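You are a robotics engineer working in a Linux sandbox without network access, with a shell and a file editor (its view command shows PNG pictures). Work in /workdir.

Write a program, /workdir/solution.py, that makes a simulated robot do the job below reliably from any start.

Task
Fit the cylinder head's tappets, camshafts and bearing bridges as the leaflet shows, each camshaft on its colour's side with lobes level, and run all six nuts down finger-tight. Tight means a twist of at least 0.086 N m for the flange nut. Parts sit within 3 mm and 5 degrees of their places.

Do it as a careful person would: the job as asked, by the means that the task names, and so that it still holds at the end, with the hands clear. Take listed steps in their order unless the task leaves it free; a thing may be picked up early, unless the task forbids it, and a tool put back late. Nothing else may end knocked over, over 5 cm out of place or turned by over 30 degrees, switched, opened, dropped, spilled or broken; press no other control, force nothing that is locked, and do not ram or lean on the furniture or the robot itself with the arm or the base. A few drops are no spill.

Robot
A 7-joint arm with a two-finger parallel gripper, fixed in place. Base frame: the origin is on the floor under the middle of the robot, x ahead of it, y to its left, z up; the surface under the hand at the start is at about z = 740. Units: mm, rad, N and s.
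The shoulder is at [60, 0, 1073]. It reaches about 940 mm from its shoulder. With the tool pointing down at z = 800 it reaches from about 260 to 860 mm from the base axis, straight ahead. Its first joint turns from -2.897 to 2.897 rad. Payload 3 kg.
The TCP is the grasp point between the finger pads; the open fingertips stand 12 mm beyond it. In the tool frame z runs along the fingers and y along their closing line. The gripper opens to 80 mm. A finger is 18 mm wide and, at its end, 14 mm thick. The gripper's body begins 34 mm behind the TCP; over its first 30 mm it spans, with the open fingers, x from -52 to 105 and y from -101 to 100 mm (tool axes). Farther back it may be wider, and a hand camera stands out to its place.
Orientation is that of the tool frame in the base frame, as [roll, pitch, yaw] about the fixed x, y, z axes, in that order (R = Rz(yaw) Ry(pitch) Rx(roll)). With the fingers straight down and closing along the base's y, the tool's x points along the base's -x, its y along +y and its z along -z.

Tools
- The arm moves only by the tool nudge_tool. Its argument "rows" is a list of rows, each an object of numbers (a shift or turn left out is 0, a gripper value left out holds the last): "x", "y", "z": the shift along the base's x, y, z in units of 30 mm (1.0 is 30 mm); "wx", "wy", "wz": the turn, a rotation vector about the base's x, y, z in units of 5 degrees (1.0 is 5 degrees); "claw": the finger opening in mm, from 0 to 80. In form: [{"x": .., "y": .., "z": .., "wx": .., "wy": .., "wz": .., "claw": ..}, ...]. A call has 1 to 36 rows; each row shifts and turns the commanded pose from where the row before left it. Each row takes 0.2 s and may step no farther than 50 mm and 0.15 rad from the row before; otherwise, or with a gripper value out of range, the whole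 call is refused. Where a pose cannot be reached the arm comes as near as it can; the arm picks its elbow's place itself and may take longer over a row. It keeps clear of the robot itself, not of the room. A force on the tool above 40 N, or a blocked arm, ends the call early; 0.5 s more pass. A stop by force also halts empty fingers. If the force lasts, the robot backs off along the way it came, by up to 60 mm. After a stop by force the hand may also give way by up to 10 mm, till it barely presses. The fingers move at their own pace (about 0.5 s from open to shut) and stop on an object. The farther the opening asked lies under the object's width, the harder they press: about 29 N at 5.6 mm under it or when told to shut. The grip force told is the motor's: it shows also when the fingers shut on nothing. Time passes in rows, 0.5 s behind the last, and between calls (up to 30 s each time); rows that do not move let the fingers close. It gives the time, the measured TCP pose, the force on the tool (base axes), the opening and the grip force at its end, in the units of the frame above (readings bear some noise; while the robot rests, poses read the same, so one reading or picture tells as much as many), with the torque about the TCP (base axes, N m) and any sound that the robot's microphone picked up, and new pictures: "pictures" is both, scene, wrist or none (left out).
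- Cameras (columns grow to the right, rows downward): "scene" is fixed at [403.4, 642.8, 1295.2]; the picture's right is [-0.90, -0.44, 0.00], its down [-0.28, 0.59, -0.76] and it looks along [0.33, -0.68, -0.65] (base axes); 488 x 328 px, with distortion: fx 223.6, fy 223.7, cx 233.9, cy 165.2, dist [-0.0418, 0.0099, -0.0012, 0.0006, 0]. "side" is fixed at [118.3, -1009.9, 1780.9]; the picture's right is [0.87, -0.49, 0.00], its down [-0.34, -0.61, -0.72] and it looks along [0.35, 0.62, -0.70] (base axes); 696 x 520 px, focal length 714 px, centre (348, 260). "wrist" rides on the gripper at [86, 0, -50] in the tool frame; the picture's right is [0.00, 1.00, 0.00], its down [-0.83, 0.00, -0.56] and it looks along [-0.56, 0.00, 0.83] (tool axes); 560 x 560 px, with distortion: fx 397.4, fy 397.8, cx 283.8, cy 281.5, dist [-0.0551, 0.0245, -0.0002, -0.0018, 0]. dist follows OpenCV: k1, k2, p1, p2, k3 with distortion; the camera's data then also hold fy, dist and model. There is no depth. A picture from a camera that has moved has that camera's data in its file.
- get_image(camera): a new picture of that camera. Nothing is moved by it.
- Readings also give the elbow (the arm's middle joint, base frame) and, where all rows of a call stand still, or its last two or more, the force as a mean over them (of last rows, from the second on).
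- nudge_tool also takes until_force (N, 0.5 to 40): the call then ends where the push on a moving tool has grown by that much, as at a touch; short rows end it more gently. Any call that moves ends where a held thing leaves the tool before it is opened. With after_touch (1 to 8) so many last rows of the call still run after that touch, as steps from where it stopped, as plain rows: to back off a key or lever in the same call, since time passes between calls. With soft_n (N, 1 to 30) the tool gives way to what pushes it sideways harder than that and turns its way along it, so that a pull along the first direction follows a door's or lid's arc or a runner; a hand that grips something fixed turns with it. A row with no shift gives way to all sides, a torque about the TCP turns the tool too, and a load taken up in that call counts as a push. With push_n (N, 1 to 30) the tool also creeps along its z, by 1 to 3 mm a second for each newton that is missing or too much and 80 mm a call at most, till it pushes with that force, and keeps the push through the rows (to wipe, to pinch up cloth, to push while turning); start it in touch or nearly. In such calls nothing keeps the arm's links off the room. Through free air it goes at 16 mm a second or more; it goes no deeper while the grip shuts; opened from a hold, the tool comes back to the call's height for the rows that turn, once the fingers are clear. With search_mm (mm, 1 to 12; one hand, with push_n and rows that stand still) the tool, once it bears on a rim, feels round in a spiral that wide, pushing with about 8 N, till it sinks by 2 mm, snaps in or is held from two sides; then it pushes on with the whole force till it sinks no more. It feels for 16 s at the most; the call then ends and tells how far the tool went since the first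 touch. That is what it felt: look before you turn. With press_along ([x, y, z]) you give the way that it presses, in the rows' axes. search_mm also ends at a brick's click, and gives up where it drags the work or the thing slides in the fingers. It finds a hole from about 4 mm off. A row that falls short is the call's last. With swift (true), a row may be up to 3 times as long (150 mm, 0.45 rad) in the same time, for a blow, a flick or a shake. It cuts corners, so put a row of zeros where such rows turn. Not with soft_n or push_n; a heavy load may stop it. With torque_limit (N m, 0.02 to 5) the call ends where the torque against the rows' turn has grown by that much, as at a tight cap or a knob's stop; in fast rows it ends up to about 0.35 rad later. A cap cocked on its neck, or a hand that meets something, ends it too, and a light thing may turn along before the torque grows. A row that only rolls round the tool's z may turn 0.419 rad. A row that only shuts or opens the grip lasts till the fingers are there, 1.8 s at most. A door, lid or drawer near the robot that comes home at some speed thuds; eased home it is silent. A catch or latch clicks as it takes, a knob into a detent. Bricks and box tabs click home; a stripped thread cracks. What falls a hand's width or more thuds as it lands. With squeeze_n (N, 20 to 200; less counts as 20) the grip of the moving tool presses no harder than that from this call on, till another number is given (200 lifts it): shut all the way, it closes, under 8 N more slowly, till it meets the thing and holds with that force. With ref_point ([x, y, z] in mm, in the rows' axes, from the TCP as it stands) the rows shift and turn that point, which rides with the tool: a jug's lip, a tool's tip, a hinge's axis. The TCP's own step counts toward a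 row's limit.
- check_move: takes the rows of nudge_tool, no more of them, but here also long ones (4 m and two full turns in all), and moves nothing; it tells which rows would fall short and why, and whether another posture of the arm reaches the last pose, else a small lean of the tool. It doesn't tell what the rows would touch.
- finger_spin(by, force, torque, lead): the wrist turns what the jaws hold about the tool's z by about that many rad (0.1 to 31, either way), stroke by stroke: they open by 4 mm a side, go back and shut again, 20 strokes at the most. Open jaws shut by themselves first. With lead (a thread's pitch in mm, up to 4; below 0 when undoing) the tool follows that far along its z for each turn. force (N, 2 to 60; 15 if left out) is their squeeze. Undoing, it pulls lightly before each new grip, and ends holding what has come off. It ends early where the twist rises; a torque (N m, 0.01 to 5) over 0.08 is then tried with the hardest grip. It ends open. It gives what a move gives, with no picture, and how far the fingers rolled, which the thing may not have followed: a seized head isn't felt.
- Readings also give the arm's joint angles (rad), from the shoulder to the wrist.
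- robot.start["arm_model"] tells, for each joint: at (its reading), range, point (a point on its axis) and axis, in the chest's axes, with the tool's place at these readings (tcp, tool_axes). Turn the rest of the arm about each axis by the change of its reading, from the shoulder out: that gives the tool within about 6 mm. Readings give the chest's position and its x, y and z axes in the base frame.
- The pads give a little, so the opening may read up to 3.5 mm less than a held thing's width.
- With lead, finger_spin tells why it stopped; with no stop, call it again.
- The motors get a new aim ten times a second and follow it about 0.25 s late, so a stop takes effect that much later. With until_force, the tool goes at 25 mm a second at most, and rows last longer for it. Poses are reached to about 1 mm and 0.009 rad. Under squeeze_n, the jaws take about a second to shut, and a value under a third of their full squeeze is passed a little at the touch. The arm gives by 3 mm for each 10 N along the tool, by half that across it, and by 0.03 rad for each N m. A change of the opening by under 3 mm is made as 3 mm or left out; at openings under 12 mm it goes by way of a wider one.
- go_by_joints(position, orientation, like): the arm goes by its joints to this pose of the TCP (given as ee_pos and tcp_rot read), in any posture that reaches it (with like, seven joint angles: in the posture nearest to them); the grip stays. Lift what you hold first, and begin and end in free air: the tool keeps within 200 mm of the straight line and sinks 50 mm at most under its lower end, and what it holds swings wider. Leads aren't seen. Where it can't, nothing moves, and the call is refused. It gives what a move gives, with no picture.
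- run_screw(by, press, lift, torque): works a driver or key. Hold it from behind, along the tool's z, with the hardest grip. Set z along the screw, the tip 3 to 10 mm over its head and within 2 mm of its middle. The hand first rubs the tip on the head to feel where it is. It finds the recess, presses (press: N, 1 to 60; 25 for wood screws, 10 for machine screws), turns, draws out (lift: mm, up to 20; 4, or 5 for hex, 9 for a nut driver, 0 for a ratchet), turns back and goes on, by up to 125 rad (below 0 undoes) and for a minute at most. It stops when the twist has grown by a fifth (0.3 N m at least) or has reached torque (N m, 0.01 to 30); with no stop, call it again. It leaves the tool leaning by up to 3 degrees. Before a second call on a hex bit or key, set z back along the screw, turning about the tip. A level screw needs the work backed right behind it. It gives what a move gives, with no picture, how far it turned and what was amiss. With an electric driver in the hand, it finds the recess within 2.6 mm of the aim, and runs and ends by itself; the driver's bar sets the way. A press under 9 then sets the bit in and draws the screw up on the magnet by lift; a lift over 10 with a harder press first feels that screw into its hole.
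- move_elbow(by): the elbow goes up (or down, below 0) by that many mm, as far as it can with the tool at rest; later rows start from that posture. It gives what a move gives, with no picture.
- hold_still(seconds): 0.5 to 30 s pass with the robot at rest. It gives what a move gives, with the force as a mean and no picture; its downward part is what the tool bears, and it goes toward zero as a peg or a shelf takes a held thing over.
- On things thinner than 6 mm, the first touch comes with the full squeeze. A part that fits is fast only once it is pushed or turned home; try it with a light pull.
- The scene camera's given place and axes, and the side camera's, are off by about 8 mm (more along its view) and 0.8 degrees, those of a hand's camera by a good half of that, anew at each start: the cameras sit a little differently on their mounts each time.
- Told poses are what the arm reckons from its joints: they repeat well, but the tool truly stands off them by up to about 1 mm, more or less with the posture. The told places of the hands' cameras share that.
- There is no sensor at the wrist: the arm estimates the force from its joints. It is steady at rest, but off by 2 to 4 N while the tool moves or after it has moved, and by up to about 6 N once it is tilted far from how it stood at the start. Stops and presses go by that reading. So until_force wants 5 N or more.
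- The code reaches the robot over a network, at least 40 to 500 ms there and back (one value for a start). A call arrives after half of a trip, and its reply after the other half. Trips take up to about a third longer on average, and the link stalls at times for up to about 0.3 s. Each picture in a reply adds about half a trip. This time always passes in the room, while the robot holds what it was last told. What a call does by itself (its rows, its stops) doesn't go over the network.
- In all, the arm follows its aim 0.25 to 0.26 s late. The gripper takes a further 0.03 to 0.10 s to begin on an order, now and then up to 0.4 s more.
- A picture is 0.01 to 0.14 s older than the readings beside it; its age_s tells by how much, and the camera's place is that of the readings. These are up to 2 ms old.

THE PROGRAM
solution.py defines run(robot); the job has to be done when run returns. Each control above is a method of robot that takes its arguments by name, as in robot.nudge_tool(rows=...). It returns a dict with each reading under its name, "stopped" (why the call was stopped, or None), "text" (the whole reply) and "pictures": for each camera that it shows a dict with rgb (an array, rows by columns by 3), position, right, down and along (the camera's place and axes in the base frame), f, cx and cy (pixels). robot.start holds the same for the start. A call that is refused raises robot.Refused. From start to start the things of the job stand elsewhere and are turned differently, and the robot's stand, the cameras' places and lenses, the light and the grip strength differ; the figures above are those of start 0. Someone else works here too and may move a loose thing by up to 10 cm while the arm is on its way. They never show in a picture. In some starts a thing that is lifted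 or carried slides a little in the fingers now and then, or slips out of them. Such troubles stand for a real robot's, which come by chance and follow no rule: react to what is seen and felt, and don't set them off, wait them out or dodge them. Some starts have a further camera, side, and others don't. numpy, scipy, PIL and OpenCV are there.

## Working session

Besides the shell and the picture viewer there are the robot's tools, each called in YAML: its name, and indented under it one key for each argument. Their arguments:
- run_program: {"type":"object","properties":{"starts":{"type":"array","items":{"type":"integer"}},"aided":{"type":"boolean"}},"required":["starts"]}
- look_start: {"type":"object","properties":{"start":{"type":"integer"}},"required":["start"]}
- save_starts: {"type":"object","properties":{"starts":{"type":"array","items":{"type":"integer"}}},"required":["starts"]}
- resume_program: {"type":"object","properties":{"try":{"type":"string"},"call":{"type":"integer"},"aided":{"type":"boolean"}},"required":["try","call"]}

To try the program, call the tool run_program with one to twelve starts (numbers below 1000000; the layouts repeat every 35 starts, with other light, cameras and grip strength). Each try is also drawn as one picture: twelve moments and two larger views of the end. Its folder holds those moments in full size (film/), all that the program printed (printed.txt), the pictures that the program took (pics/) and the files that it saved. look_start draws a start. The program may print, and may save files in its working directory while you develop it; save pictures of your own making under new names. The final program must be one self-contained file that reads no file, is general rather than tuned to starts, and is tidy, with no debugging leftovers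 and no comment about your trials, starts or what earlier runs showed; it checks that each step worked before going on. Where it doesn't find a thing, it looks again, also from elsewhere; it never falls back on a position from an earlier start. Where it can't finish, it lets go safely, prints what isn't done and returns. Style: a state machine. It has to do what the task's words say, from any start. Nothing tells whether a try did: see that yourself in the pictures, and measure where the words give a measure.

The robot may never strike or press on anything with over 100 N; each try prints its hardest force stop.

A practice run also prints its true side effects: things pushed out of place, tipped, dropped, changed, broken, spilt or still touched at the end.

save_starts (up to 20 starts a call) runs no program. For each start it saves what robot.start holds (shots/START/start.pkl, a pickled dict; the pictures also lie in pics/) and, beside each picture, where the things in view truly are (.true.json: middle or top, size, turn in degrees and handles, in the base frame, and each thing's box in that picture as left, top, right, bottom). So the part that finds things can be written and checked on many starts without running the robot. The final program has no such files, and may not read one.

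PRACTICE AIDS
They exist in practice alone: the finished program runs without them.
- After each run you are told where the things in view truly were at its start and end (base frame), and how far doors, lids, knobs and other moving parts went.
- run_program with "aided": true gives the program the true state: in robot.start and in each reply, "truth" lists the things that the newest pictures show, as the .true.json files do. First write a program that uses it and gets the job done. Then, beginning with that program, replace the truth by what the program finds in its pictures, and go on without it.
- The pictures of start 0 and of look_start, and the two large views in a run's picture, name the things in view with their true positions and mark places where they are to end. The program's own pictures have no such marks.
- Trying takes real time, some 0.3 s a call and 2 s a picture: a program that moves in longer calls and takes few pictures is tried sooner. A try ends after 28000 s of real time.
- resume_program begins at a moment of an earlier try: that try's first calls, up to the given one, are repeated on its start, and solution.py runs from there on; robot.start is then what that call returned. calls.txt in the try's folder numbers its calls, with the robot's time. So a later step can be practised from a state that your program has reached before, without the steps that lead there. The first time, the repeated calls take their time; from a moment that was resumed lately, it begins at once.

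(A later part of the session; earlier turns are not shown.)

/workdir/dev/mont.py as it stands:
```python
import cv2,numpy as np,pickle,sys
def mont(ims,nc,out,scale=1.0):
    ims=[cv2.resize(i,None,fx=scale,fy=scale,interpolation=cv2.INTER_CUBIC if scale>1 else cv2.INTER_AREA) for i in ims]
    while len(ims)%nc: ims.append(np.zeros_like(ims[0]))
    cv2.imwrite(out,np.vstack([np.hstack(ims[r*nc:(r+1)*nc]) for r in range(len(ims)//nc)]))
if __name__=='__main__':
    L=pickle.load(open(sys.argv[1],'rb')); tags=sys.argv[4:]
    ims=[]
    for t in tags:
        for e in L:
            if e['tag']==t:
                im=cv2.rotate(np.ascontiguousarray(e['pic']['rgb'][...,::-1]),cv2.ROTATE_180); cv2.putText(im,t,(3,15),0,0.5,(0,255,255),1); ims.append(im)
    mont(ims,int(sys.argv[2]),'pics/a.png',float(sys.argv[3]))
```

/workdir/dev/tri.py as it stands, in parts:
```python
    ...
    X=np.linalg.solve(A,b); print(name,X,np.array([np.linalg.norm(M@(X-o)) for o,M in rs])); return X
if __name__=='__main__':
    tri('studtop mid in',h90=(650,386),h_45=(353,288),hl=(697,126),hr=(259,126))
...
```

```bash
cd /workdir; d=$(ls -d runs/*/ | tail -1); cut -c1-700 $d/printed.txt | grep -vE "^(chest|elbow|joint|tcp_rot)"
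```

```text
start t 0.0 meas-cmd [0. 0. 0.] [0. 0. 0.] cam in meas [ 86.7   -0.39 -50.8 ] [-0.09 -0.01  0.01] cam in cmd [ 86.7   -0.39 -50.8 ] F [0.0, 0.0, 0.0] [0.0, 0.0, 0.0]
move t 1.4 meas-cmd [-0.6  0.  -0.2] [-0.02 -0.    0.02] cam in meas [ 86.6   -0.39 -50.8 ] [-0.07 -0.04  0.05] cam in cmd [ 87.2  -0.4 -50.6] F [-1.0, 0.8, -1.0] [0.03, -0.15, 0.06]
time: 1.4
ee_pos: [519.4, -96.0, 999.8]
force: [-1.0, 0.8, -1.0]
ft_torque: [0.03, -0.15, 0.06]
gripper_width: 80.0
gripper_force: 0.1
 still t 2.3 meas-cmd [-0.5 -0.1 -0.1] [-0.02 -0.    0.02] cam in meas [ 86.6   -0.39 -51.  ] [-0.08 -0.01  0.04] cam in cmd [ 87.1  -0.5 -50.9] F [-1.4, 0.9, -1.0] [0.0, -0.24, 0.04]
 still t 3.2 meas-cmd [-0.5 -0.1 -0.1] [-0.02 -0.    0.02] cam in meas [ 86.6   -0.39 -51.  ] [-0.08 -0.    0.04] cam in cmd [ 87.1  -0.5 -50.9] F [-1.4, 0.7, -1.1] [0.01, -0.25, 0.04]
 still t 4.2 meas-cmd [-0.5 -0.1 -0.1] [-0.02 -0.    0.02] cam in meas [ 86.6   -0.39 -51.  ] [-0.08 -0.    0.04] cam in cmd [ 87.1  -0.5 -50.9] F [-1.4, 0.8, -1.0] [0.0, -0.25, 0.04]
 hold t 7.9 meas-cmd [-0.5 -0.1 -0.1] [-0.02 -0.    0.02] cam in meas [ 86.6   -0.39 -51.  ] [-0.08 -0.    0.03] cam in cmd [ 87.1  -0.5 -50.9] F [-1.4, 0.7, -1.2] [0.01, -0.25, 0.04]
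 step [0.2, 0, 0] t 8.9 meas-cmd [-0.7 -0.1 -0.1] [-0.02 -0.    0.02] cam in meas [ 86.6   -0.39 -51.  ] [-0.08 -0.    0.04] cam in cmd [ 87.3  -0.5 -50.9] F [-1.3, 0.8, -1.2] [-0.01, -0.24, 0.04]
 step [0.2, 0, 0] t 9.9 meas-cmd [-0.9 -0.1 -0.1] [-0.02 -0.    0.02] cam in meas [ 86.6   -0.39 -51.  ] [-0.08 -0.    0.04] cam in cmd [ 87.5  -0.5 -50.9] F [-1.4, 0.8, -1.1] [0.0, -0.25, 0.04]
 step [0.2, 0, 0] t 10.8 meas-cmd [-0.4  0.5 -0.2] [-0.02 -0.    0.02] cam in meas [ 86.4   -0.79 -50.9 ] [-0.08  0.01  0.02] cam in cmd [ 86.8  -0.3 -50.7] F [-0.9, 0.6, -1.2] [-0.01, -0.16, 0.07]
 step [0, 0.3, 0] t 11.7 meas-cmd [-0.4  0.1 -0.1] [-0.02 -0.    0.02] cam in meas [ 86.4   -0.79 -50.9 ] [-0.08 -0.01  0.02] cam in cmd [ 86.8  -0.7 -50.8] F [-1.1, 0.5, -1.2] [-0.01, -0.18, 0.07]
 step [0, -0.3, 0] t 12.6 meas-cmd [-0.4  0.4 -0.1] [-0.02 -0.    0.02] cam in meas [ 86.4   -0.79 -50.9 ] [-0.08 -0.01  0.02] cam in cmd [ 86.8  -0.4 -50.8] F [-1.0, 0.6, -1.2] [-0.01, -0.18, 0.07]
 step [0, 0, -0.3] t 13.6 meas-cmd [-0.4  0.4  0.2] [-0.02 -0.    0.02] cam in meas [ 86.4   -0.69 -50.9 ] [-0.08 -0.01  0.02] cam in cmd [ 86.8  -0.3 -51.1] F [-1.0, 0.6, -1.3] [-0.01, -0.17, 0.07]
 step [0, 0, -5] t 14.5 meas-cmd [-0.1  0.4 -0.2] [-0.02 -0.    0.02] cam in meas [ 86.6   -0.59 -50.8 ] [-0.09  0.03  0.03] cam in cmd [ 86.7  -0.2 -50.6] F [1.1, 0.0, -1.5] [-0.01, 0.1, -0.01]
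 step [0, 0, -5] t 15.4 meas-cmd [-0.1  0.5 -0.1] [-0.02 -0.    0.02] cam in meas [ 86.8   -0.89 -50.9 ] [-0.11 -0.    0.05] cam in cmd [ 86.9  -0.4 -50.8] F [1.8, 1.0, -1.4] [-0.07, 0.21, 0.06]
 step [2, 0, 0] t 16.3 meas-cmd [-0.  -0.1  0.2] [-0.02 -0.    0.02] cam in meas [ 86.6   -0.39 -51.1 ] [-0.1  -0.01  0.03] cam in cmd [ 86.6  -0.5 -51.3] F [0.3, 1.2, -0.4] [-0.07, 0.14, -0.02]
move t 18.6 meas-cmd [-0.4 -0.4  0.5] [-0.08 -0.04 -0.37] cam in meas [ 86.77  -0.52 -51.  ] [-0.09 -0.04 -0.03] cam in cmd [ 87.31  -0.05 -51.5 ] F [0.5, 1.0, -1.0] [-0.08, 0.11, -0.2]
time: 18.6
ee_pos: [599.6, 49.6, 980.5]
force: [0.5, 1.0, -1.0]
ft_torque: [-0.08, 0.11, -0.2]
gripper_width: 80.0
gripper_force: 0.1
 still t 20.2 meas-cmd [-0.4 -0.4  0.5] [-0.08 -0.04 -0.37] cam in meas [ 86.85  -0.48 -51.  ] [-0.08 -0.04 -0.03] cam in cmd [ 87.4   0.  -51.5] F [0.5, 0.9, -1.1] [-0.07, 0.12, -0.19]
 still t 21.2 meas-cmd [-0.4 -0.4  0.5] [-0.08 -0.04 -0.37] cam in meas [ 86.85  -0.48 -51.  ] [-0.09 -0.03 -0.03] cam in cmd [ 87.4   0.  -51.5] F [0.5, 0.9, -1.0] [-0.07, 0.12, -0.19]
 still t 22.1 meas-cmd [-0.4 -0.4  0.5] [-0.08 -0.04 -0.37] cam in meas [ 86.85  -0.48 -51.  ] [-0.09 -0.03 -0.03] cam in cmd [ 87.4   0.  -51.5] F [0.5, 0.9, -1.0] [-0.07, 0.12, -0.2]
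 hold t 25.8 meas-cmd [-0.4 -0.4  0.5] [-0.08 -0.04 -0.37] cam in meas [ 86.85  -0.48 -51.  ] [-0.09 -0.03 -0.03] cam in cmd [ 87.4   0.  -51.5] F [0.4, 0.9, -1.1] [-0.07, 0.11, -0.21]
 step [0.2, 0, 0] t 26.9 meas-cmd [-0.6 -0.4  0.5] [-0.08 -0.04 -0.37] cam in meas [ 86.85  -0.48 -51.  ] [-0.08 -0.04 -0.03] cam in cmd [ 87.57   0.1  -51.5 ] F [0.4, 0.9, -1.0] [-0.07, 0.11, -0.21]
 step [0.2, 0, 0] t 27.8 meas-cmd [-0.8 -0.4  0.5] [-0.08 -0.04 -0.37] cam in meas [ 86.85  -0.48 -51.  ] [-0.08 -0.04 -0.03] cam in cmd [ 87.75   0.19 -51.5 ] F [0.6, 0.9, -1.1] [-0.07, 0.14, -0.21]
 step [0.2, 0, 0] t 28.7 meas-cmd [-1.  -0.4  0.5] [-0.08 -0.04 -0.37] cam in meas [ 86.85  -0.48 -51.  ] [-0.08 -0.04 -0.03] cam in cmd [ 87.93   0.29 -51.5 ] F [0.4, 0.9, -1.0] [-0.07, 0.12, -0.2]
 step [0, 0.3, 0] t 29.6 meas-cmd [-0.2 -0.3  0.3] [-0.08 -0.04 -0.37] cam in meas [ 86.63  -0.48 -51.  ] [-0.07 -0.   -0.01] cam in cmd [ 86.95  -0.02 -51.3 ] F [-0.1, 0.9, -0.9] [-0.04, 0.1, -0.1]
 step [0, -0.3, 0] t 30.6 meas-cmd [-0.1 -0.1  0.4] [-0.08 -0.04 -0.37] cam in meas [ 86.72  -0.44 -51.  ] [-0.07 -0.01 -0.  ] cam in cmd [ 86.86   0.16 -51.4 ] F [0.0, 0.9, -0.9] [-0.04, 0.12, -0.1]
 step [0, 0, -0.3] t 31.5 meas-cmd [ 0.1 -0.1 -0.3] [-0.08 -0.04 -0.37] cam in meas [ 86.98  -0.29 -50.9 ] [-0.09 -0.03 -0.04] cam in cmd [ 86.94   0.21 -50.6 ] F [0.5, 0.9, -0.3] [-0.04, 0.17, -0.12]
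 step [0, 0, -5] t 32.4 meas-cmd [ 0.1 -0.1  0.4] [-0.08 -0.04 -0.37] cam in meas [ 86.81  -0.61 -50.8 ] [-0.08 -0.01 -0.02] cam in cmd [ 86.78  -0.11 -51.2 ] F [1.7, -0.5, -0.8] [0.25, 0.28, 0.07]
 step [0, 0, -5] t 33.4 meas-cmd [-0.6 -0.6 -0.2] [-0.08 -0.04 -0.37] cam in meas [ 86.58  -0.4  -50.9 ] [-0.07 -0.03 -0.01] cam in cmd [ 87.4   0.  -50.7] F [1.6, 0.3, -0.9] [0.04, 0.23, 0.09]
 step [2, 0, 0] t 34.3 meas-cmd [-0.2 -0.1 -0.3] [-0.02 -0.01 -0.37] cam in meas [ 86.98  -0.23 -51.1 ] [-0.02  0.02 -0.02] cam in cmd [ 87.21   0.35 -50.8 ] F [2.0, 0.3, -0.7] [-0.12, 0.24, -0.01]
move t 36.6 meas-cmd [-0.7  0.1 -0.1] [-0.06 -0.3  -0.09] cam in meas [ 86.31  -0.74 -50.93] [-0.07 -0.03  0.04] cam in cmd [ 87.23  -0.93 -50.4 ] F [0.1, 2.1, -1.2] [-0.15, -0.02, 0.08]
time: 36.6
ee_pos: [449.3, 200.1, 899.9]
force: [0.1, 2.1, -1.2]
ft_torque: [-0.15, -0.02, 0.08]
gripper_width: 80.0
gripper_force: 0.0
 still t 37.5 meas-cmd [-0.6  0.1 -0.1] [-0.03 -0.24  0.14] cam in meas [ 86.4   -0.76 -51.05] [-0.12  0.05  0.01] cam in cmd [ 87.17  -1.25 -50.6 ] F [0.7, 1.7, -1.4] [-0.08, 0.11, 0.09]
 still t 38.5 meas-cmd [-0.6  0.1 -0.1] [-0.03 -0.24  0.14] cam in meas [ 86.4   -0.76 -51.05] [-0.12  0.05  0.01] cam in cmd [ 87.17  -1.25 -50.6 ] F [0.7, 1.5, -1.4] [-0.06, 0.11, 0.08]
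 still t 39.4 meas-cmd [-0.6  0.1 -0.1] [-0.03 -0.24  0.14] cam in meas [ 86.4   -0.76 -51.05] [-0.12  0.05  0.01] cam in cmd [ 87.17  -1.25 -50.6 ] F [0.8, 1.6, -1.4] [-0.06, 0.12, 0.09]
 hold t 43.1 meas-cmd [-0.6  0.1 -0.1] [-0.03 -0.24  0.14] cam in meas [ 86.4   -0.76 -51.05] [-0.12  0.05  0.01] cam in cmd [ 87.17  -1.25 -50.6 ] F [0.7, 1.6, -1.3] [-0.07, 0.1, 0.09]
 step [0.2, 0, 0] t 44.2 meas-cmd [-0.8  0.1 -0.1] [-0.03 -0.24  0.14] cam in meas [ 86.4   -0.76 -51.05] [-0.12  0.05  0.01] cam in cmd [ 87.35  -1.34 -50.6 ] F [0.8, 1.6, -1.3] [-0.06, 0.11, 0.08]
 step [0.2, 0, 0] t 45.1 meas-cmd [-1.   0.1 -0.1] [-0.03 -0.24  0.14] cam in meas [ 86.4   -0.76 -51.05] [-0.12  0.05  0.01] cam in cmd [ 87.53  -1.44 -50.6 ] F [0.8, 1.5, -1.2] [-0.06, 0.11, 0.08]
 step [0.2, 0, 0] t 46.0 meas-cmd [-0.5  0.5  0. ] [-0.03 -0.24  0.14] cam in meas [ 86.4   -0.76 -51.05] [-0.08  0.05  0.02] cam in cmd [ 87.28  -0.85 -50.7 ] F [0.4, 1.1, -1.0] [-0.04, 0.03, 0.02]
 step [0, 0.3, 0] t 46.9 meas-cmd [-0.4  0.3  0.1] [-0.03 -0.24  0.14] cam in meas [ 86.4   -0.76 -50.95] [-0.1   0.04  0.02] cam in cmd [ 87.09  -0.97 -50.7 ] F [0.5, 1.2, -1.0] [-0.04, 0.04, 0.02]
 step [0, -0.3, 0] t 47.8 meas-cmd [-0.4  0.6  0.1] [-0.03 -0.24  0.14] cam in meas [ 86.4   -0.76 -50.95] [-0.1   0.04  0.02] cam in cmd [ 87.24  -0.71 -50.7 ] F [0.5, 1.0, -1.0] [-0.03, 0.03, 0.02]
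 step [0, 0, -0.3] t 48.7 meas-cmd [-0.4  0.6  0.4] [-0.03 -0.24  0.14] cam in meas [ 86.4   -0.76 -50.95] [-0.1   0.04  0.02] cam in cmd [ 87.24  -0.71 -51.  ] F [0.6, 1.2, -1.0] [-0.04, 0.04, 0.02]
 step [0, 0, -5] t 49.7 meas-cmd [-0.1  0.7 -0.1] [-0.03 -0.24  0.14] cam in meas [ 86.4   -0.76 -50.95] [-0.1   0.05  0.05] cam in cmd [ 87.02  -0.48 -50.5 ] F [1.6, 0.2, 0.2] [0.01, 0.1, -0.04]
 step [0, 0, -5] t 50.6 meas-cmd [-1.1  0.1  0.1] [-0.03 -0.24  0.14] cam in meas [ 86.57  -0.85 -50.95] [-0.13  0.04  0.04] cam in cmd [ 87.79  -1.58 -50.7 ] F [1.1, 0.0, 0.7] [-0.06, 0.14, -0.11]
 step [2, 0, 0] t 51.5 meas-cmd [-1.1  0.4  0.2] [-0.03 -0.24  0.14] cam in meas [ 86.22  -0.88 -50.85] [-0.1   0.06  0.03] cam in cmd [ 87.57  -1.35 -50.7 ] F [1.6, 0.6, 0.6] [-0.13, 0.28, 0.0]
{'stopped': None, 'text': 'would fall short: row 1 (row 1: the arm is stretched; short by 210.0 mm and 0.0 rad; no clear posture reaches the last pose from here)', 'would fall short': 'row 1 (row 1: the arm is stretched; short by 210.0 mm and 0.0 rad; no clear posture reaches the last pose from here)', 'pictures': {}}
{'stopped': None, 'text': 'would fall short: row 2 (row 2: joint 7 at its end (1 is at the shoulder); short by 1.0 mm and 1.484 rad; another posture of the arm reaches the last pose)', 'would fall short': 'row 2 (row 2: joint 7 at its end (1 is at the shoulder); short by 1.0 mm and 1.484 rad; another posture of the arm reaches the last pose)', 'pictures': {}}
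{'stopped': None, 'text': 'every row is in reach', 'every row is in reach': '', 'pictures': {}}
time: 53.0
ee_pos: [451.5, 200.4, 889.9]
force: [1.6, 0.5, 0.8]
mean force: [1.54, 0.49, 0.67]
ft_torque: [-0.12, 0.28, 0.0]
gripper_width: 40.0
gripper_force: 0.1
time: 54.4
ee_pos: [451.5, 200.4, 889.9]
force: [1.5, 0.6, 0.6]
mean force: [1.56, 0.49, 0.67]
ft_torque: [-0.13, 0.27, 0.0]
gripper_width: 20.0
gripper_force: 0.0
time: 55.7
ee_pos: [451.5, 200.4, 889.9]
force: [1.6, 0.6, 0.6]
mean force: [1.57, 0.47, 0.63]
ft_torque: [-0.13, 0.28, 0.01]
gripper_width: 13.0
gripper_force: 0.1
time: 57.1
ee_pos: [451.5, 200.4, 889.9]
force: [1.5, 0.4, 0.6]
mean force: [1.59, 0.46, 0.6]
ft_torque: [-0.12, 0.27, 0.0]
gripper_width: 0.0
gripper_force: 17.8
time: 58.4
ee_pos: [451.5, 200.4, 889.9]
force: [1.6, 0.3, 0.5]
mean force: [1.63, 0.44, 0.62]
ft_torque: [-0.1, 0.28, -0.01]
gripper_width: 30.0
gripper_force: 0.0
```

```bash
cd /workdir; cat > dev/vis0.py <<'EOF'
import numpy as np, cv2, pickle
from scipy.spatial.transform import Rotation as Rot
np.set_printoptions(precision=2,suppress=True,linewidth=200)
def rotv(w): return Rot.from_rotvec(w).as_matrix()
def rotz(a):
    c,s=np.cos(a),np.sin(a); return np.array([[c,-s,0],[s,c,0],[0,0,1.]])
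class Shot:
    def __init__(s,pic,width=80):
        s.rgb=pic['rgb']; s.img=cv2.GaussianBlur(np.sqrt(pic['rgb'].astype(np.float32)+8)*16,(0,0),0.6)
        s.f=np.array([pic['f'],pic.get('fy',pic['f'])]); s.c=np.array([pic['cx'],pic['cy']]); s.k=np.array(pic.get('dist',[0]*5),float)
        s.R0=Rot.from_matrix(np.array([pic['right'],pic['down'],pic['along']]).T).as_matrix(); s.t0=np.array(pic['position'],float)
        s.set(np.zeros(6))
    def set(s,cal,extra=None):
        s.R=s.R0@rotv(cal[3:]/1000); s.t=s.t0+s.R0@cal[:3]
        if extra is not None: s.R=rotv(extra[3:]/1000)@s.R; s.t=s.t+extra[:3]
    def project(s,P):
        Q=(P-s.t)@s.R; z=np.maximum(Q[...,2],1.0); x=np.clip(Q[...,0]/z,-1.3,1.3); y=np.clip(Q[...,1]/z,-1.3,1.3)
        k1,k2,p1,p2,k3=s.k; r=x*x+y*y; g=1+r*(k1+r*(k2+r*k3))
        return np.stack([x*g+2*p1*x*y+p2*(r+2*x*x),y*g+p1*(r+2*y*y)+2*p2*x*y],-1)*s.f+s.c
    def rays(s,px):
        K=np.array([[s.f[0],0,s.c[0]],[0,s.f[1],s.c[1]],[0,0,1]])
        n=cv2.undistortPoints(np.asarray(px,float).reshape(-1,1,2),K,s.k)[:,0]
        return np.c_[n,np.ones(len(n))]@s.R.T
    def plane(s,px,z):
        d=s.rays(px); return s.t+d*((z-s.t[2])/d[:,2])[:,None]
    def sample(s,px,img=None):
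        img=s.img if img is None else img
        from scipy.ndimage import map_coordinates
        return np.stack([map_coordinates(img[...,c],[px[...,1],px[...,0]],order=1,mode='nearest') for c in range(3)],-1)
def circle(c,r,n=24,e1=(1,0,0),e2=(0,1,0)):
    a=(np.arange(n)+.5)*2*np.pi/n; e1=np.array(e1,float);e2=np.array(e2,float)
    d=np.cos(a)[:,None]*e1+np.sin(a)[:,None]*e2; t=-np.sin(a)[:,None]*e1+np.cos(a)[:,None]*e2
    return np.array(c)+r*d,t
def line(a,b,n):
    a=np.array(a,float);b=np.array(b,float); f=(np.arange(n)+1)/(n+1)
    return a+f[:,None]*(b-a),np.tile((b-a)/np.linalg.norm(b-a),(n,1))
def sides(a,b,r,cam,n):
    a=np.array(a,float);b=np.array(b,float); ax=(b-a)/np.linalg.norm(b-a)
    v=cam-a; v=v-ax*(v@ax); D=np.linalg.norm(v); v/=D; w=np.cross(ax,v); c=r/D; sn=np.sqrt(max(1-c*c,0))
    p1,t1=line(a+r*(c*v+sn*w),b+r*(c*v+sn*w),n); p2,t2=line(b+r*(c*v-sn*w),a+r*(c*v-sn*w),n)
    return np.r_[p1,p2],np.r_[t1,t2]
def rect(u0,u1,v0,v1,z,nu,nv):
    L=[line((u0,v0,z),(u1,v0,z),nu),line((u1,v0,z),(u1,v1,z),nv),line((u1,v1,z),(u0,v1,z),nu),line((u0,v1,z),(u0,v0,z),nv)]
    return np.concatenate([l[0] for l in L]),np.concatenate([l[1] for l in L])
def blocked(P,cam,lo,hi):
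    d=cam-P; d=np.where(np.abs(d)<1e-9,1e-9,d); a=(np.array(lo)-P)/d; b=(np.array(hi)-P)/d
    t0=np.minimum(a,b).max(1); t1=np.maximum(a,b).min(1); return (t1>np.maximum(t0,0.004))&(t0<1)
def search(sh,px,nr,L,mind=6):
    o=np.arange(-L-1,L+1.01,0.5); prof=sh.sample(px[:,None]+o[None,:,None]*nr[:,None])
    g=np.linalg.norm(prof[:,2:]-prof[:,:-2],axis=2)/np.sqrt(3); o=o[1:-1]
    pk=(g[:,1:-1]>=g[:,:-2])&(g[:,1:-1]>g[:,2:]); sc=np.where(pk,g[:,1:-1]*np.exp(-0.5*(o[1:-1]/(0.7*L))**2),0)
    i=sc.argmax(1)+1; k=np.arange(len(px)); a,b,c=g[k,i-1],g[k,i],g[k,i+1]
    off=o[i]+0.5*0.5*(a-c)/np.minimum(a-2*b+c,-1e-6)
    return off,np.where((sc.max(1)>0)&(b>mind),b,0)
def fingermask(px): 
    u,v=px[:,0],px[:,1]
    return (u>4)&(u<555)&(v>4)&(v<555)&~((v>420)&((u<140)|(u>446)))
def draw(sh,sets,s=2.0):
    im=cv2.resize(np.ascontiguousarray(sh.rgb[...,::-1]),None,fx=s,fy=s,interpolation=cv2.INTER_CUBIC)
    for px,col in sets:
        for p in px: cv2.circle(im,tuple(int(v) for v in np.round(((p+.5)*s-.5)*16)),16,col,-1,cv2.LINE_AA,4)
    return cv2.rotate(im,cv2.ROTATE_180)
def bundle(shots,model,par,free,Ls,prior=None,verbose=True,extra_sig=None):
    """model(par,cam)->P,T,vis,group"""
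    keys=list(free); 
    if extra_sig:
        for i in range(len(shots)):
            for j in range(6): par.setdefault(f'e{i}_{j}',0.0)
    def setc(par,i):
        shots[i].set(np.array([par[f'c{j}'] for j in range(6)]),np.array([par.get(f'e{i}_{j}',0.) for j in range(6)]))
    allk=keys+([f'e{i}_{j}' for i in range(len(shots)) for j in range(6)] if extra_sig else [])
    for L in Ls:
        A=np.zeros((len(allk),)*2);b=np.zeros(len(allk));stats={};out=[]
        for i,sh in enumerate(shots):
            setc(par,i); P,T,vis,grp=model(par,sh.t); px=sh.project(P); t=sh.project(P+0.1*T)-px; t/=np.linalg.norm(t,axis=1)[:,None]+1e-9
            nr=np.c_[-t[:,1],t[:,0]]; vis=vis&fingermask(px); off,g=search(sh,px,nr,L)
            w=vis*(g>0)*np.minimum(g/20,1)/(1+(off/max(0.35,L/4))**2)
            J=np.zeros((len(P),len(allk)))
            for j,k in enumerate(allk):
                if k[0]=='e' and '_' in k and k[1].isdigit() and not k.startswith(f'e{i}_'): continue
                q=dict(par); h=1e-5 if k=='yaw' else 1e-2; q[k]+=h; setc(q,i)
                J[:,j]=((sh.project(model(q,sh.t)[0])-px)*nr).sum(1)/h
            setc(par,i); A+=J.T@(J*w[:,None]); b+=J.T@(w*off); ok=vis&(g>0)
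            for gname in set(grp): stats.setdefault(gname,[]).extend(off[ok&(grp==gname)])
            out.append((px[vis],(px+nr*off[:,None])[ok]))
        for j,k in enumerate(allk):
            if k not in keys: sg=extra_sig[int(k[-1])//3]; A[j,j]+=4/sg**2; b[j]-=4*par[k]/sg**2
        dx=np.linalg.solve(A+1e-3*np.eye(len(allk)),b)
        for k,d in zip(allk,dx): par[k]+=d
    for i in range(len(shots)): setc(par,i)
    if verbose:
        print({k:round(float(par[k]),4 if k=='yaw' else 2) for k in keys})
        print({str(g):(len(v),round(float(np.median(v)),2),round(float(np.median(np.abs(v))),2)) for g,v in stats.items() if len(v)})
        if extra_sig:
            for i in range(len(shots)): print(i,np.array([par[f'e{i}_{j}'] for j in range(6)]))
    return out
EOF
cat > dev/fithead.py <<'EOF'
from vis0 import *
import mont
L={e['tag']:e for e in pickle.load(open('runs/004_start13/log.pkl','rb'))}
tags=['top','top2','h0','h45','h90','h135','h180','h90b','h0b','h-45','h-90','h-90b','hl','hr','up']
shots=[Shot(L[t]['pic']) for t in tags]
def model(p,cam):
    R=rotz(p['yaw']); o=np.array([p['x'],p['y'],0]); c=(cam-o)@R; E=[]
    def add(g,pt,hole=None):
        v=np.ones(len(pt[0]),bool)
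        if hole is not None:
            Q=pt[0]+(c-pt[0])*((p['deck']-pt[0][:,2])/(c[2]-pt[0][:,2]))[:,None]; v=np.hypot(Q[:,0]-hole[0],Q[:,1]-hole[1])<hole[2]-2
        E.append((pt[0],pt[1],v,np.array([g]*len(v))))
    for su in (-1,1):
        for u in (p['u1'],p['u2']):
            for v,r in ((p['vb'],p['rin']),(-p['vb'],p['rex'])):
                add('bore',circle((su*u,v,p['deck']),r,32))
                add('tip',circle((su*u,v,p['ztip']),p['rtip'],8),(su*u,v,r))
                add('ret',circle((su*u,v,p['zret']),p['rretin'] if v>0 else p['rretex'],20),(su*u,v,r))
        add('plug',circle((su*p['up'],0,p['deck']),p['rp'],24))
        for sv in (-1,1):
            add('label',rect(su*p['ul']-p['lu'],su*p['ul']+p['lu'],sv*p['vl']-p['lv'],sv*p['vl']+p['lv'],p['zl'],12,3))
    for k in (-1,0,1):
        u=k*p['uw']
        add('wall',rect(u-p['ww'],u+p['ww'],-p['v1'],p['v1'],p['top'],4,10))
        add('wall',rect(u-p['ww'],u+p['ww'],p['v2'],p['v3'],p['top'],4,5))
        add('wall',rect(u-p['ww'],u+p['ww'],-p['v3'],-p['v2'],p['top'],4,5))
        for sv in (-1,1):
            add('stud',sides((u,sv*p['vs'],p['top']+2),(u,sv*p['vs'],p['zs']-1),p['rs'],c,8))
            add('studtop',circle((u,sv*p['vs'],p['zs']),p['rst'],12))
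    P,T,V,G=[np.concatenate([e[i] for e in E]) for i in range(4)]
    for k in (-1,0,1):
        u=k*p['uw']; V&=~(blocked(P,c,(u-p['ww']-1,-p['v3'],800),(u+p['ww']+1,p['v3'],p['top']+1))&(P[:,2]<p['top']-1))
        for sv in (-1,1): V&=~(blocked(P,c,(u-5,sv*p['vs']-5,860),(u+5,sv*p['vs']+5,p['zs']+1))&(P[:,2]<p['top']+1))
    return P@R.T+o,T@R.T,V,G
par=dict(x=575,y=-98.3,yaw=-np.pi/2,deck=841,u1=31,u2=69,vb=40,rin=17,rex=15,ztip=826,rtip=3,zret=824,rretin=14,rretex=12,up=50,rp=12,ul=50,lu=35,vl=75,lv=7.5,zl=841,uw=100,ww=9,v1=29,v2=51,v3=81,top=868,vs=69,zs=900,rs=4,rst=3.6,c0=0,c1=0,c2=0,c3=0,c4=0,c5=0)
cal=[f'c{j}' for j in range(6)]
bundle(shots,model,par,['x','y','yaw','deck','top','zs','zl']+cal,[10,8,8,6,6,4])
out=bundle(shots,model,par,[k for k in par if k[0]!='e'],[5,4,3,3,2,2])
out=bundle(shots,model,par,[k for k in par if k[0]!='e'],[3,2,2,1.5,1.5],extra_sig=(0.5,1.0))
pickle.dump(par,open('dev/par13.pkl','wb'))
mont.mont([draw(shots[i],[(out[i][0],(0,255,0))],1.7) for i in (1,4,9,12)],2,'pics/a.png')
EOF
time python3 dev/fithead.py
```

```text
{'x': 574.87, 'y': -99.99, 'yaw': -1.5706, 'deck': 841.08, 'top': 866.13, 'zs': 897.56, 'zl': 839.08, 'c0': -1.81, 'c1': -2.98, 'c2': 3.85, 'c3': -4.0, 'c4': -1.95, 'c5': -2.79}
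{'wall': (2154, 0.1, 0.4), 'stud': (1342, -0.1, 0.43), 'bore': (3571, -0.41, 0.74), 'label': (1585, -0.14, 1.35), 'plug': (709, -0.66, 0.84), 'tip': (820, -0.51, 0.68), 'studtop': (961, -0.01, 0.75), 'ret': (1136, -1.06, 1.09)}
{'x': 574.73, 'y': -100.06, 'yaw': -1.5704, 'deck': 839.05, 'u1': 30.96, 'u2': 68.84, 'vb': 39.92, 'rin': 16.48, 'rex': 14.6, 'ztip': 822.84, 'rtip': 2.78, 'zret': 822.4, 'rretin': 13.08, 'rretex': 11.09, 'up': 49.85, 'rp': 11.39, 'ul': 49.95, 'lu': 33.98, 'vl': 73.36, 'lv': 7.5, 'zl': 840.4, 'uw': 99.83, 'ww': 9.09, 'v1': 28.96, 'v2': 50.96, 'v3': 80.95, 'top': 864.34, 'vs': 68.9, 'zs': 895.67, 'rs': 3.92, 'rst': 3.62, 'c0': -1.9, 'c1': -2.79, 'c2': 6.08, 'c3': -0.49, 'c4': -1.55, 'c5': -2.88}
{'wall': (2137, -0.01, 0.2), 'stud': (1315, -0.02, 0.22), 'bore': (3544, -0.09, 0.39), 'label': (1564, -0.0, 0.21), 'plug': (707, -0.25, 0.58), 'tip': (781, 0.01, 0.14), 'studtop': (917, -0.05, 0.65), 'ret': (1211, -0.01, 0.12)}
{'x': 574.67, 'y': -100.16, 'yaw': -1.5713, 'deck': 838.87, 'u1': 30.98, 'u2': 68.95, 'vb': 39.97, 'rin': 16.46, 'rex': 14.46, 'ztip': 822.64, 'rtip': 2.79, 'zret': 822.14, 'rretin': 13.1, 'rretex': 11.13, 'up': 49.9, 'rp': 11.17, 'ul': 50.01, 'lu': 34.01, 'vl': 73.44, 'lv': 7.51, 'zl': 840.28, 'uw': 99.92, 'ww': 9.09, 'v1': 28.98, 'v2': 51.01, 'v3': 81.0, 'top': 864.24, 'vs': 68.95, 'zs': 894.91, 'rs': 3.93, 'rst': 3.95, 'c0': -1.88, 'c1': -2.58, 'c2': 5.9, 'c3': 0.56, 'c4': -1.71, 'c5': -1.95}
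{'wall': (2130, -0.01, 0.13), 'stud': (1312, -0.0, 0.15), 'bore': (3392, -0.01, 0.21), 'label': (1546, -0.01, 0.14), 'plug': (684, -0.06, 0.35), 'tip': (779, 0.0, 0.11), 'studtop': (809, 0.07, 0.23), 'ret': (1179, -0.01, 0.08)}
0 [ 0.09 -0.08  0.04 -0.19 -0.1  -0.09]
1 [ 0.    0.05  0.11 -0.01  0.01 -0.24]
2 [-0.05 -0.05 -0.14 -0.2   0.2   0.16]
3 [-0.03  0.14 -0.06 -0.13  0.06  0.2 ]
4 [ 0.01  0.07 -0.21 -0.25  0.03  0.07]
5 [-0.06 -0.11 -0.08 -0.3   0.16  0.04]
6 [ 0.12  0.02  0.19 -0.12  0.13  0.11]
7 [-0.05  0.02 -0.   -0.08  0.14  0.  ]
8 [-0.02  0.04 -0.09  0.02  0.09  0.05]
9 [ 0.08  0.1   0.03 -0.03 -0.11  0.09]
10 [-0.16  0.06  0.16 -0.27  0.11 -0.05]
11 [-0.01 -0.08  0.18 -0.37  0.01  0.06]
12 [-0.02  0.01  0.02 -0.03  0.07 -0.21]
13 [-0.11 -0.17 -0.07 -0.24  0.11 -0.14]
14 [ 0.21 -0.02 -0.07 -0.18 -0.08  0.03]
real	0m44.227s
user	0m52.919s
sys	0m0.342s
```

View /workdir/pics/a.png

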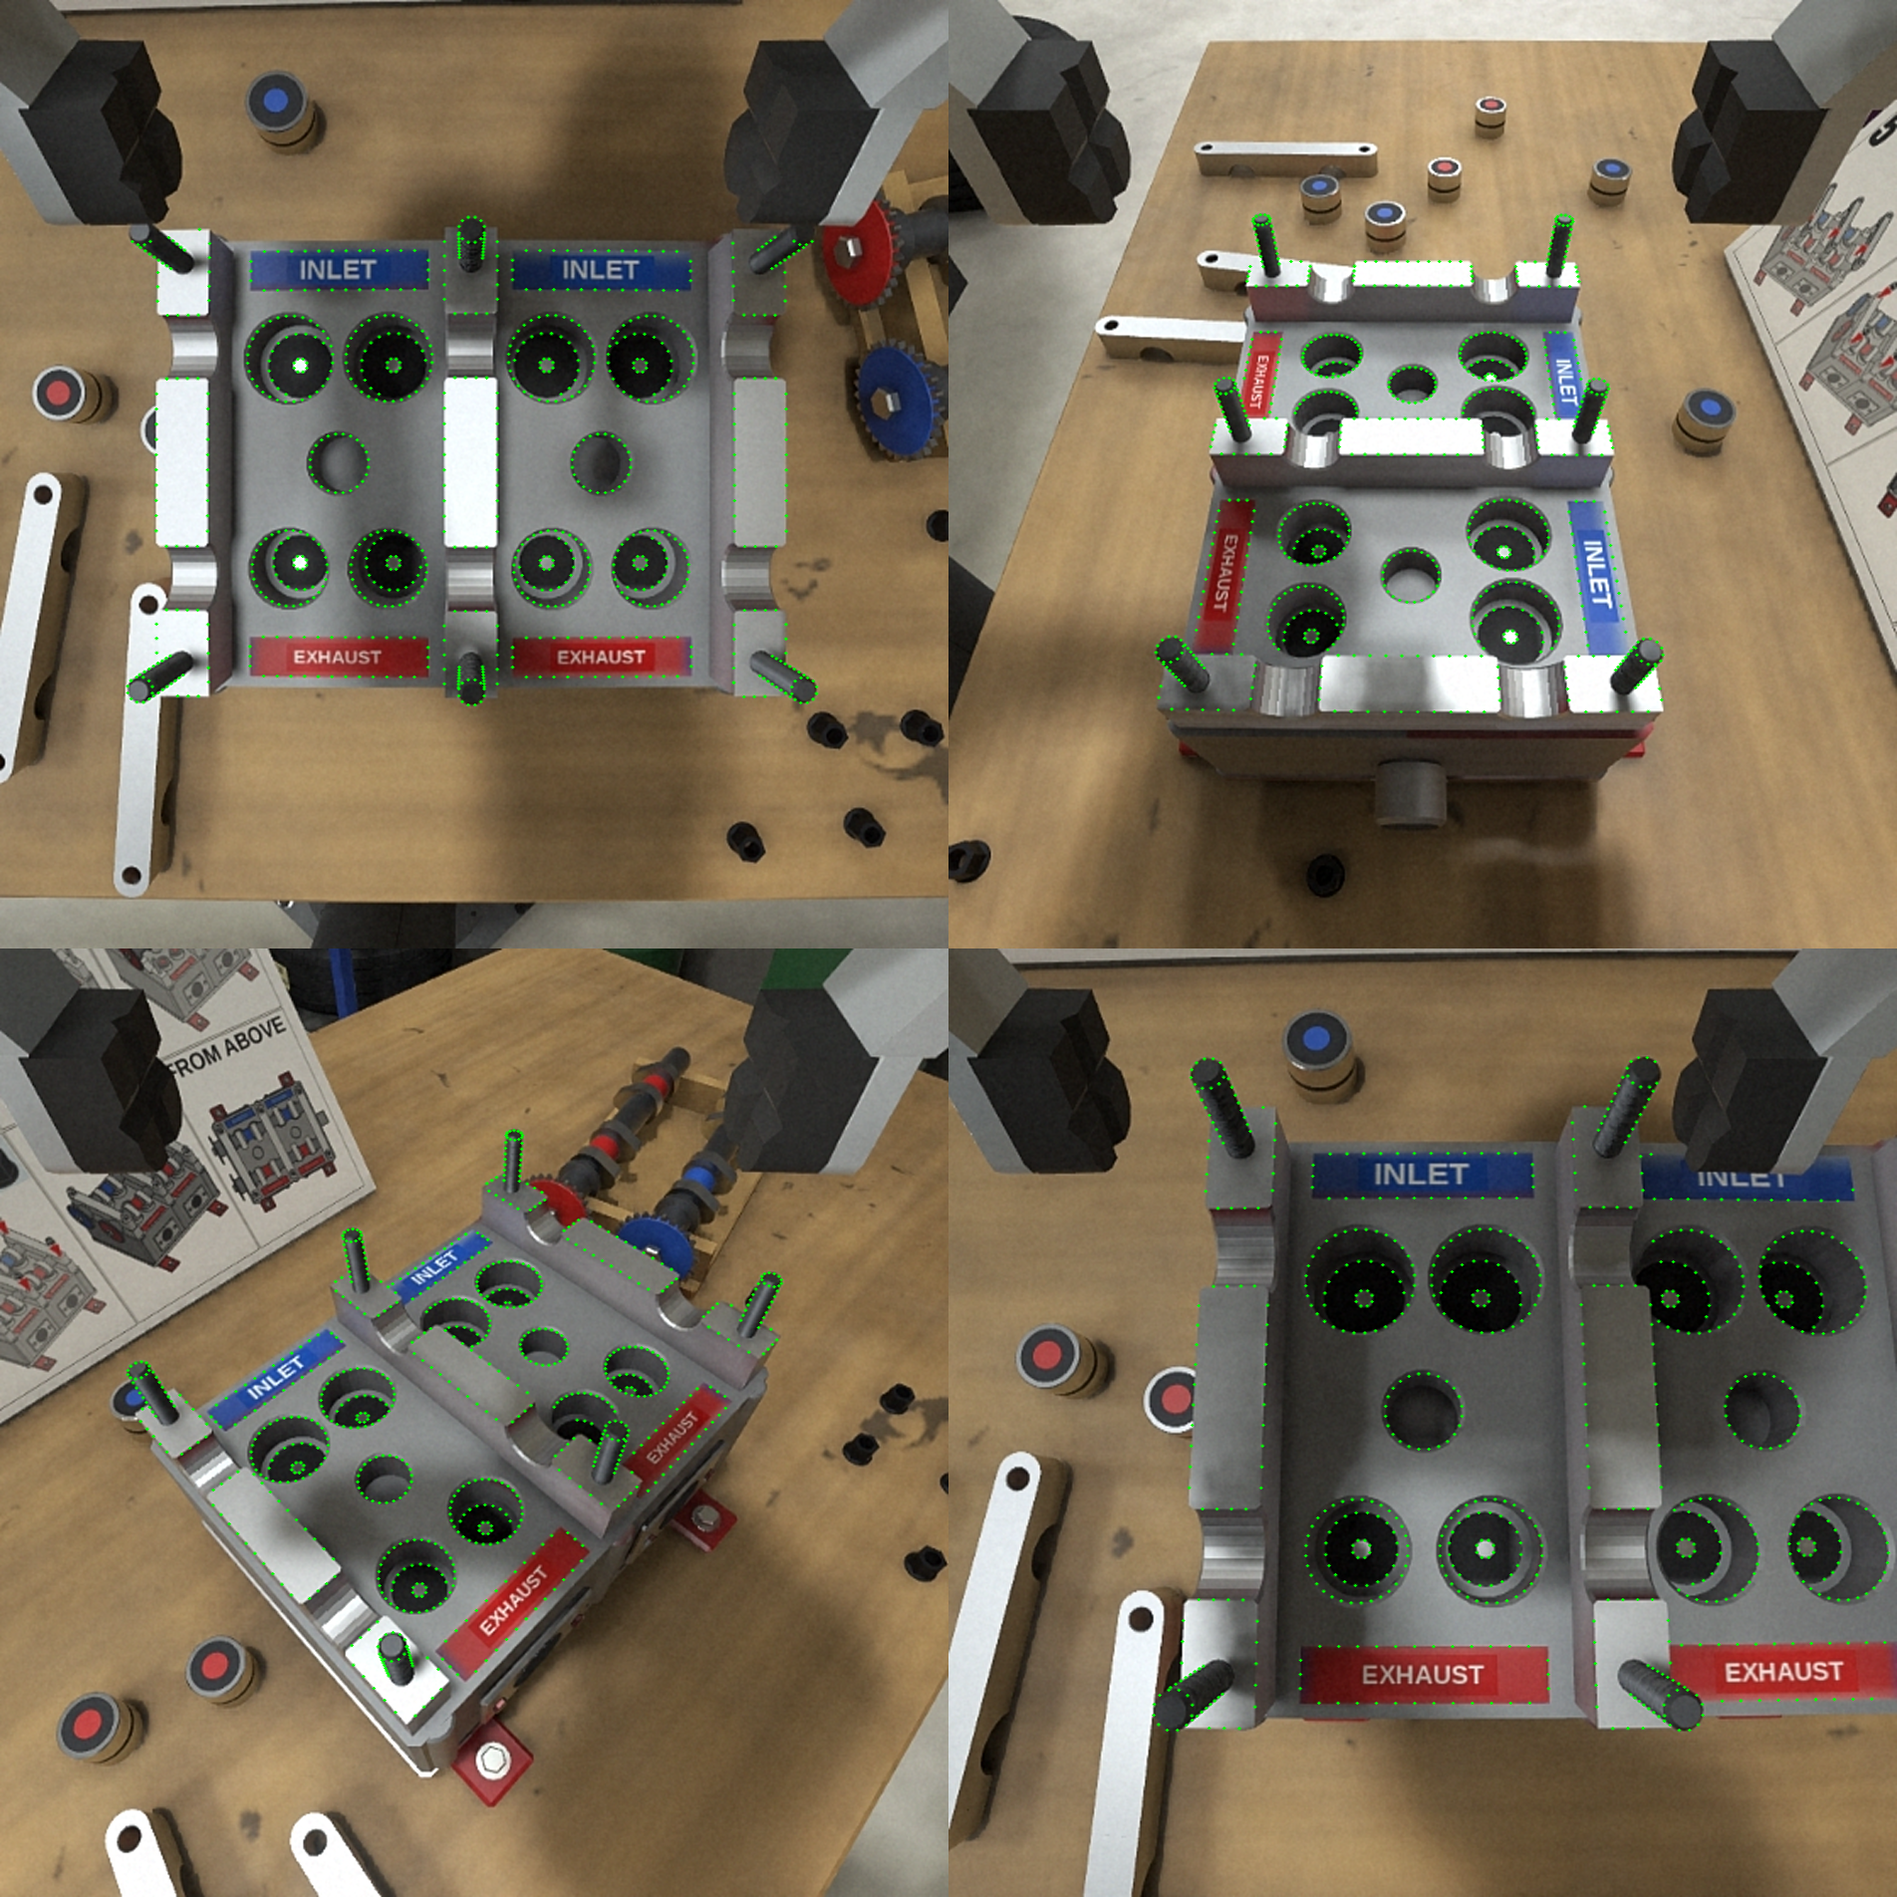

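```bash
cd /workdir; cat > dev/ortho.py <<'EOF'
from vis0 import *
def ortho(sh,o,e1,e2,r1,r2,s=4,grid=10):
    a=np.arange(r1[0],r1[1],1/s); b=np.arange(r2[1],r2[0],-1/s)
    P=np.array(o,float)+a[None,:,None]*np.array(e1)+b[:,None,None]*np.array(e2)
    px=sh.project(P).astype(np.float32)
    im=cv2.remap(np.ascontiguousarray(sh.rgb[...,::-1]),px[...,0],px[...,1],cv2.INTER_CUBIC)
    im=(255*(im/255.)**0.6).astype(np.uint8)
    for g in range(int(np.ceil(r1[0]/grid))*grid,int(r1[1]),grid):
        x=int((g-r1[0])*s); cv2.line(im,(x,0),(x,10),(0,255,255),1); cv2.putText(im,str(g),(x-10,22),0,0.35,(0,255,255),1)
        for h in range(int(np.ceil(r2[0]/grid))*grid,int(r2[1]),grid): cv2.circle(im,(x,int((r2[1]-h)*s)),1,(0,255,0),-1)
    return im
if __name__=='__main__':
    L={e['tag']:e for e in pickle.load(open('runs/004_start13/log.pkl','rb'))}
    par=pickle.load(open('dev/par13.pkl','rb')); cal=np.array([par[f'c{j}'] for j in range(6)])
    R=rotz(np.radians(-76)); ims=[]
    for t in ('camtop','camL','camR','cam0'):
        sh=Shot(L[t]['pic']); sh.set(cal); print(t,(sh.t-[634,-415,781])@R)
        ims.append(ortho(sh,(634,-415,781),R[:,0],R[:,1],(-140,140),(-35,35),6))
    cv2.imwrite('pics/a.png',np.vstack(ims))
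EOF
python3 dev/ortho.py
```

```text
camtop [-16.87 -17.34 286.99]
camL [-88.37 -32.07 186.18]
camR [ 22.95 -28.7  185.08]
cam0 [ -16.58 -152.49  216.28]
```

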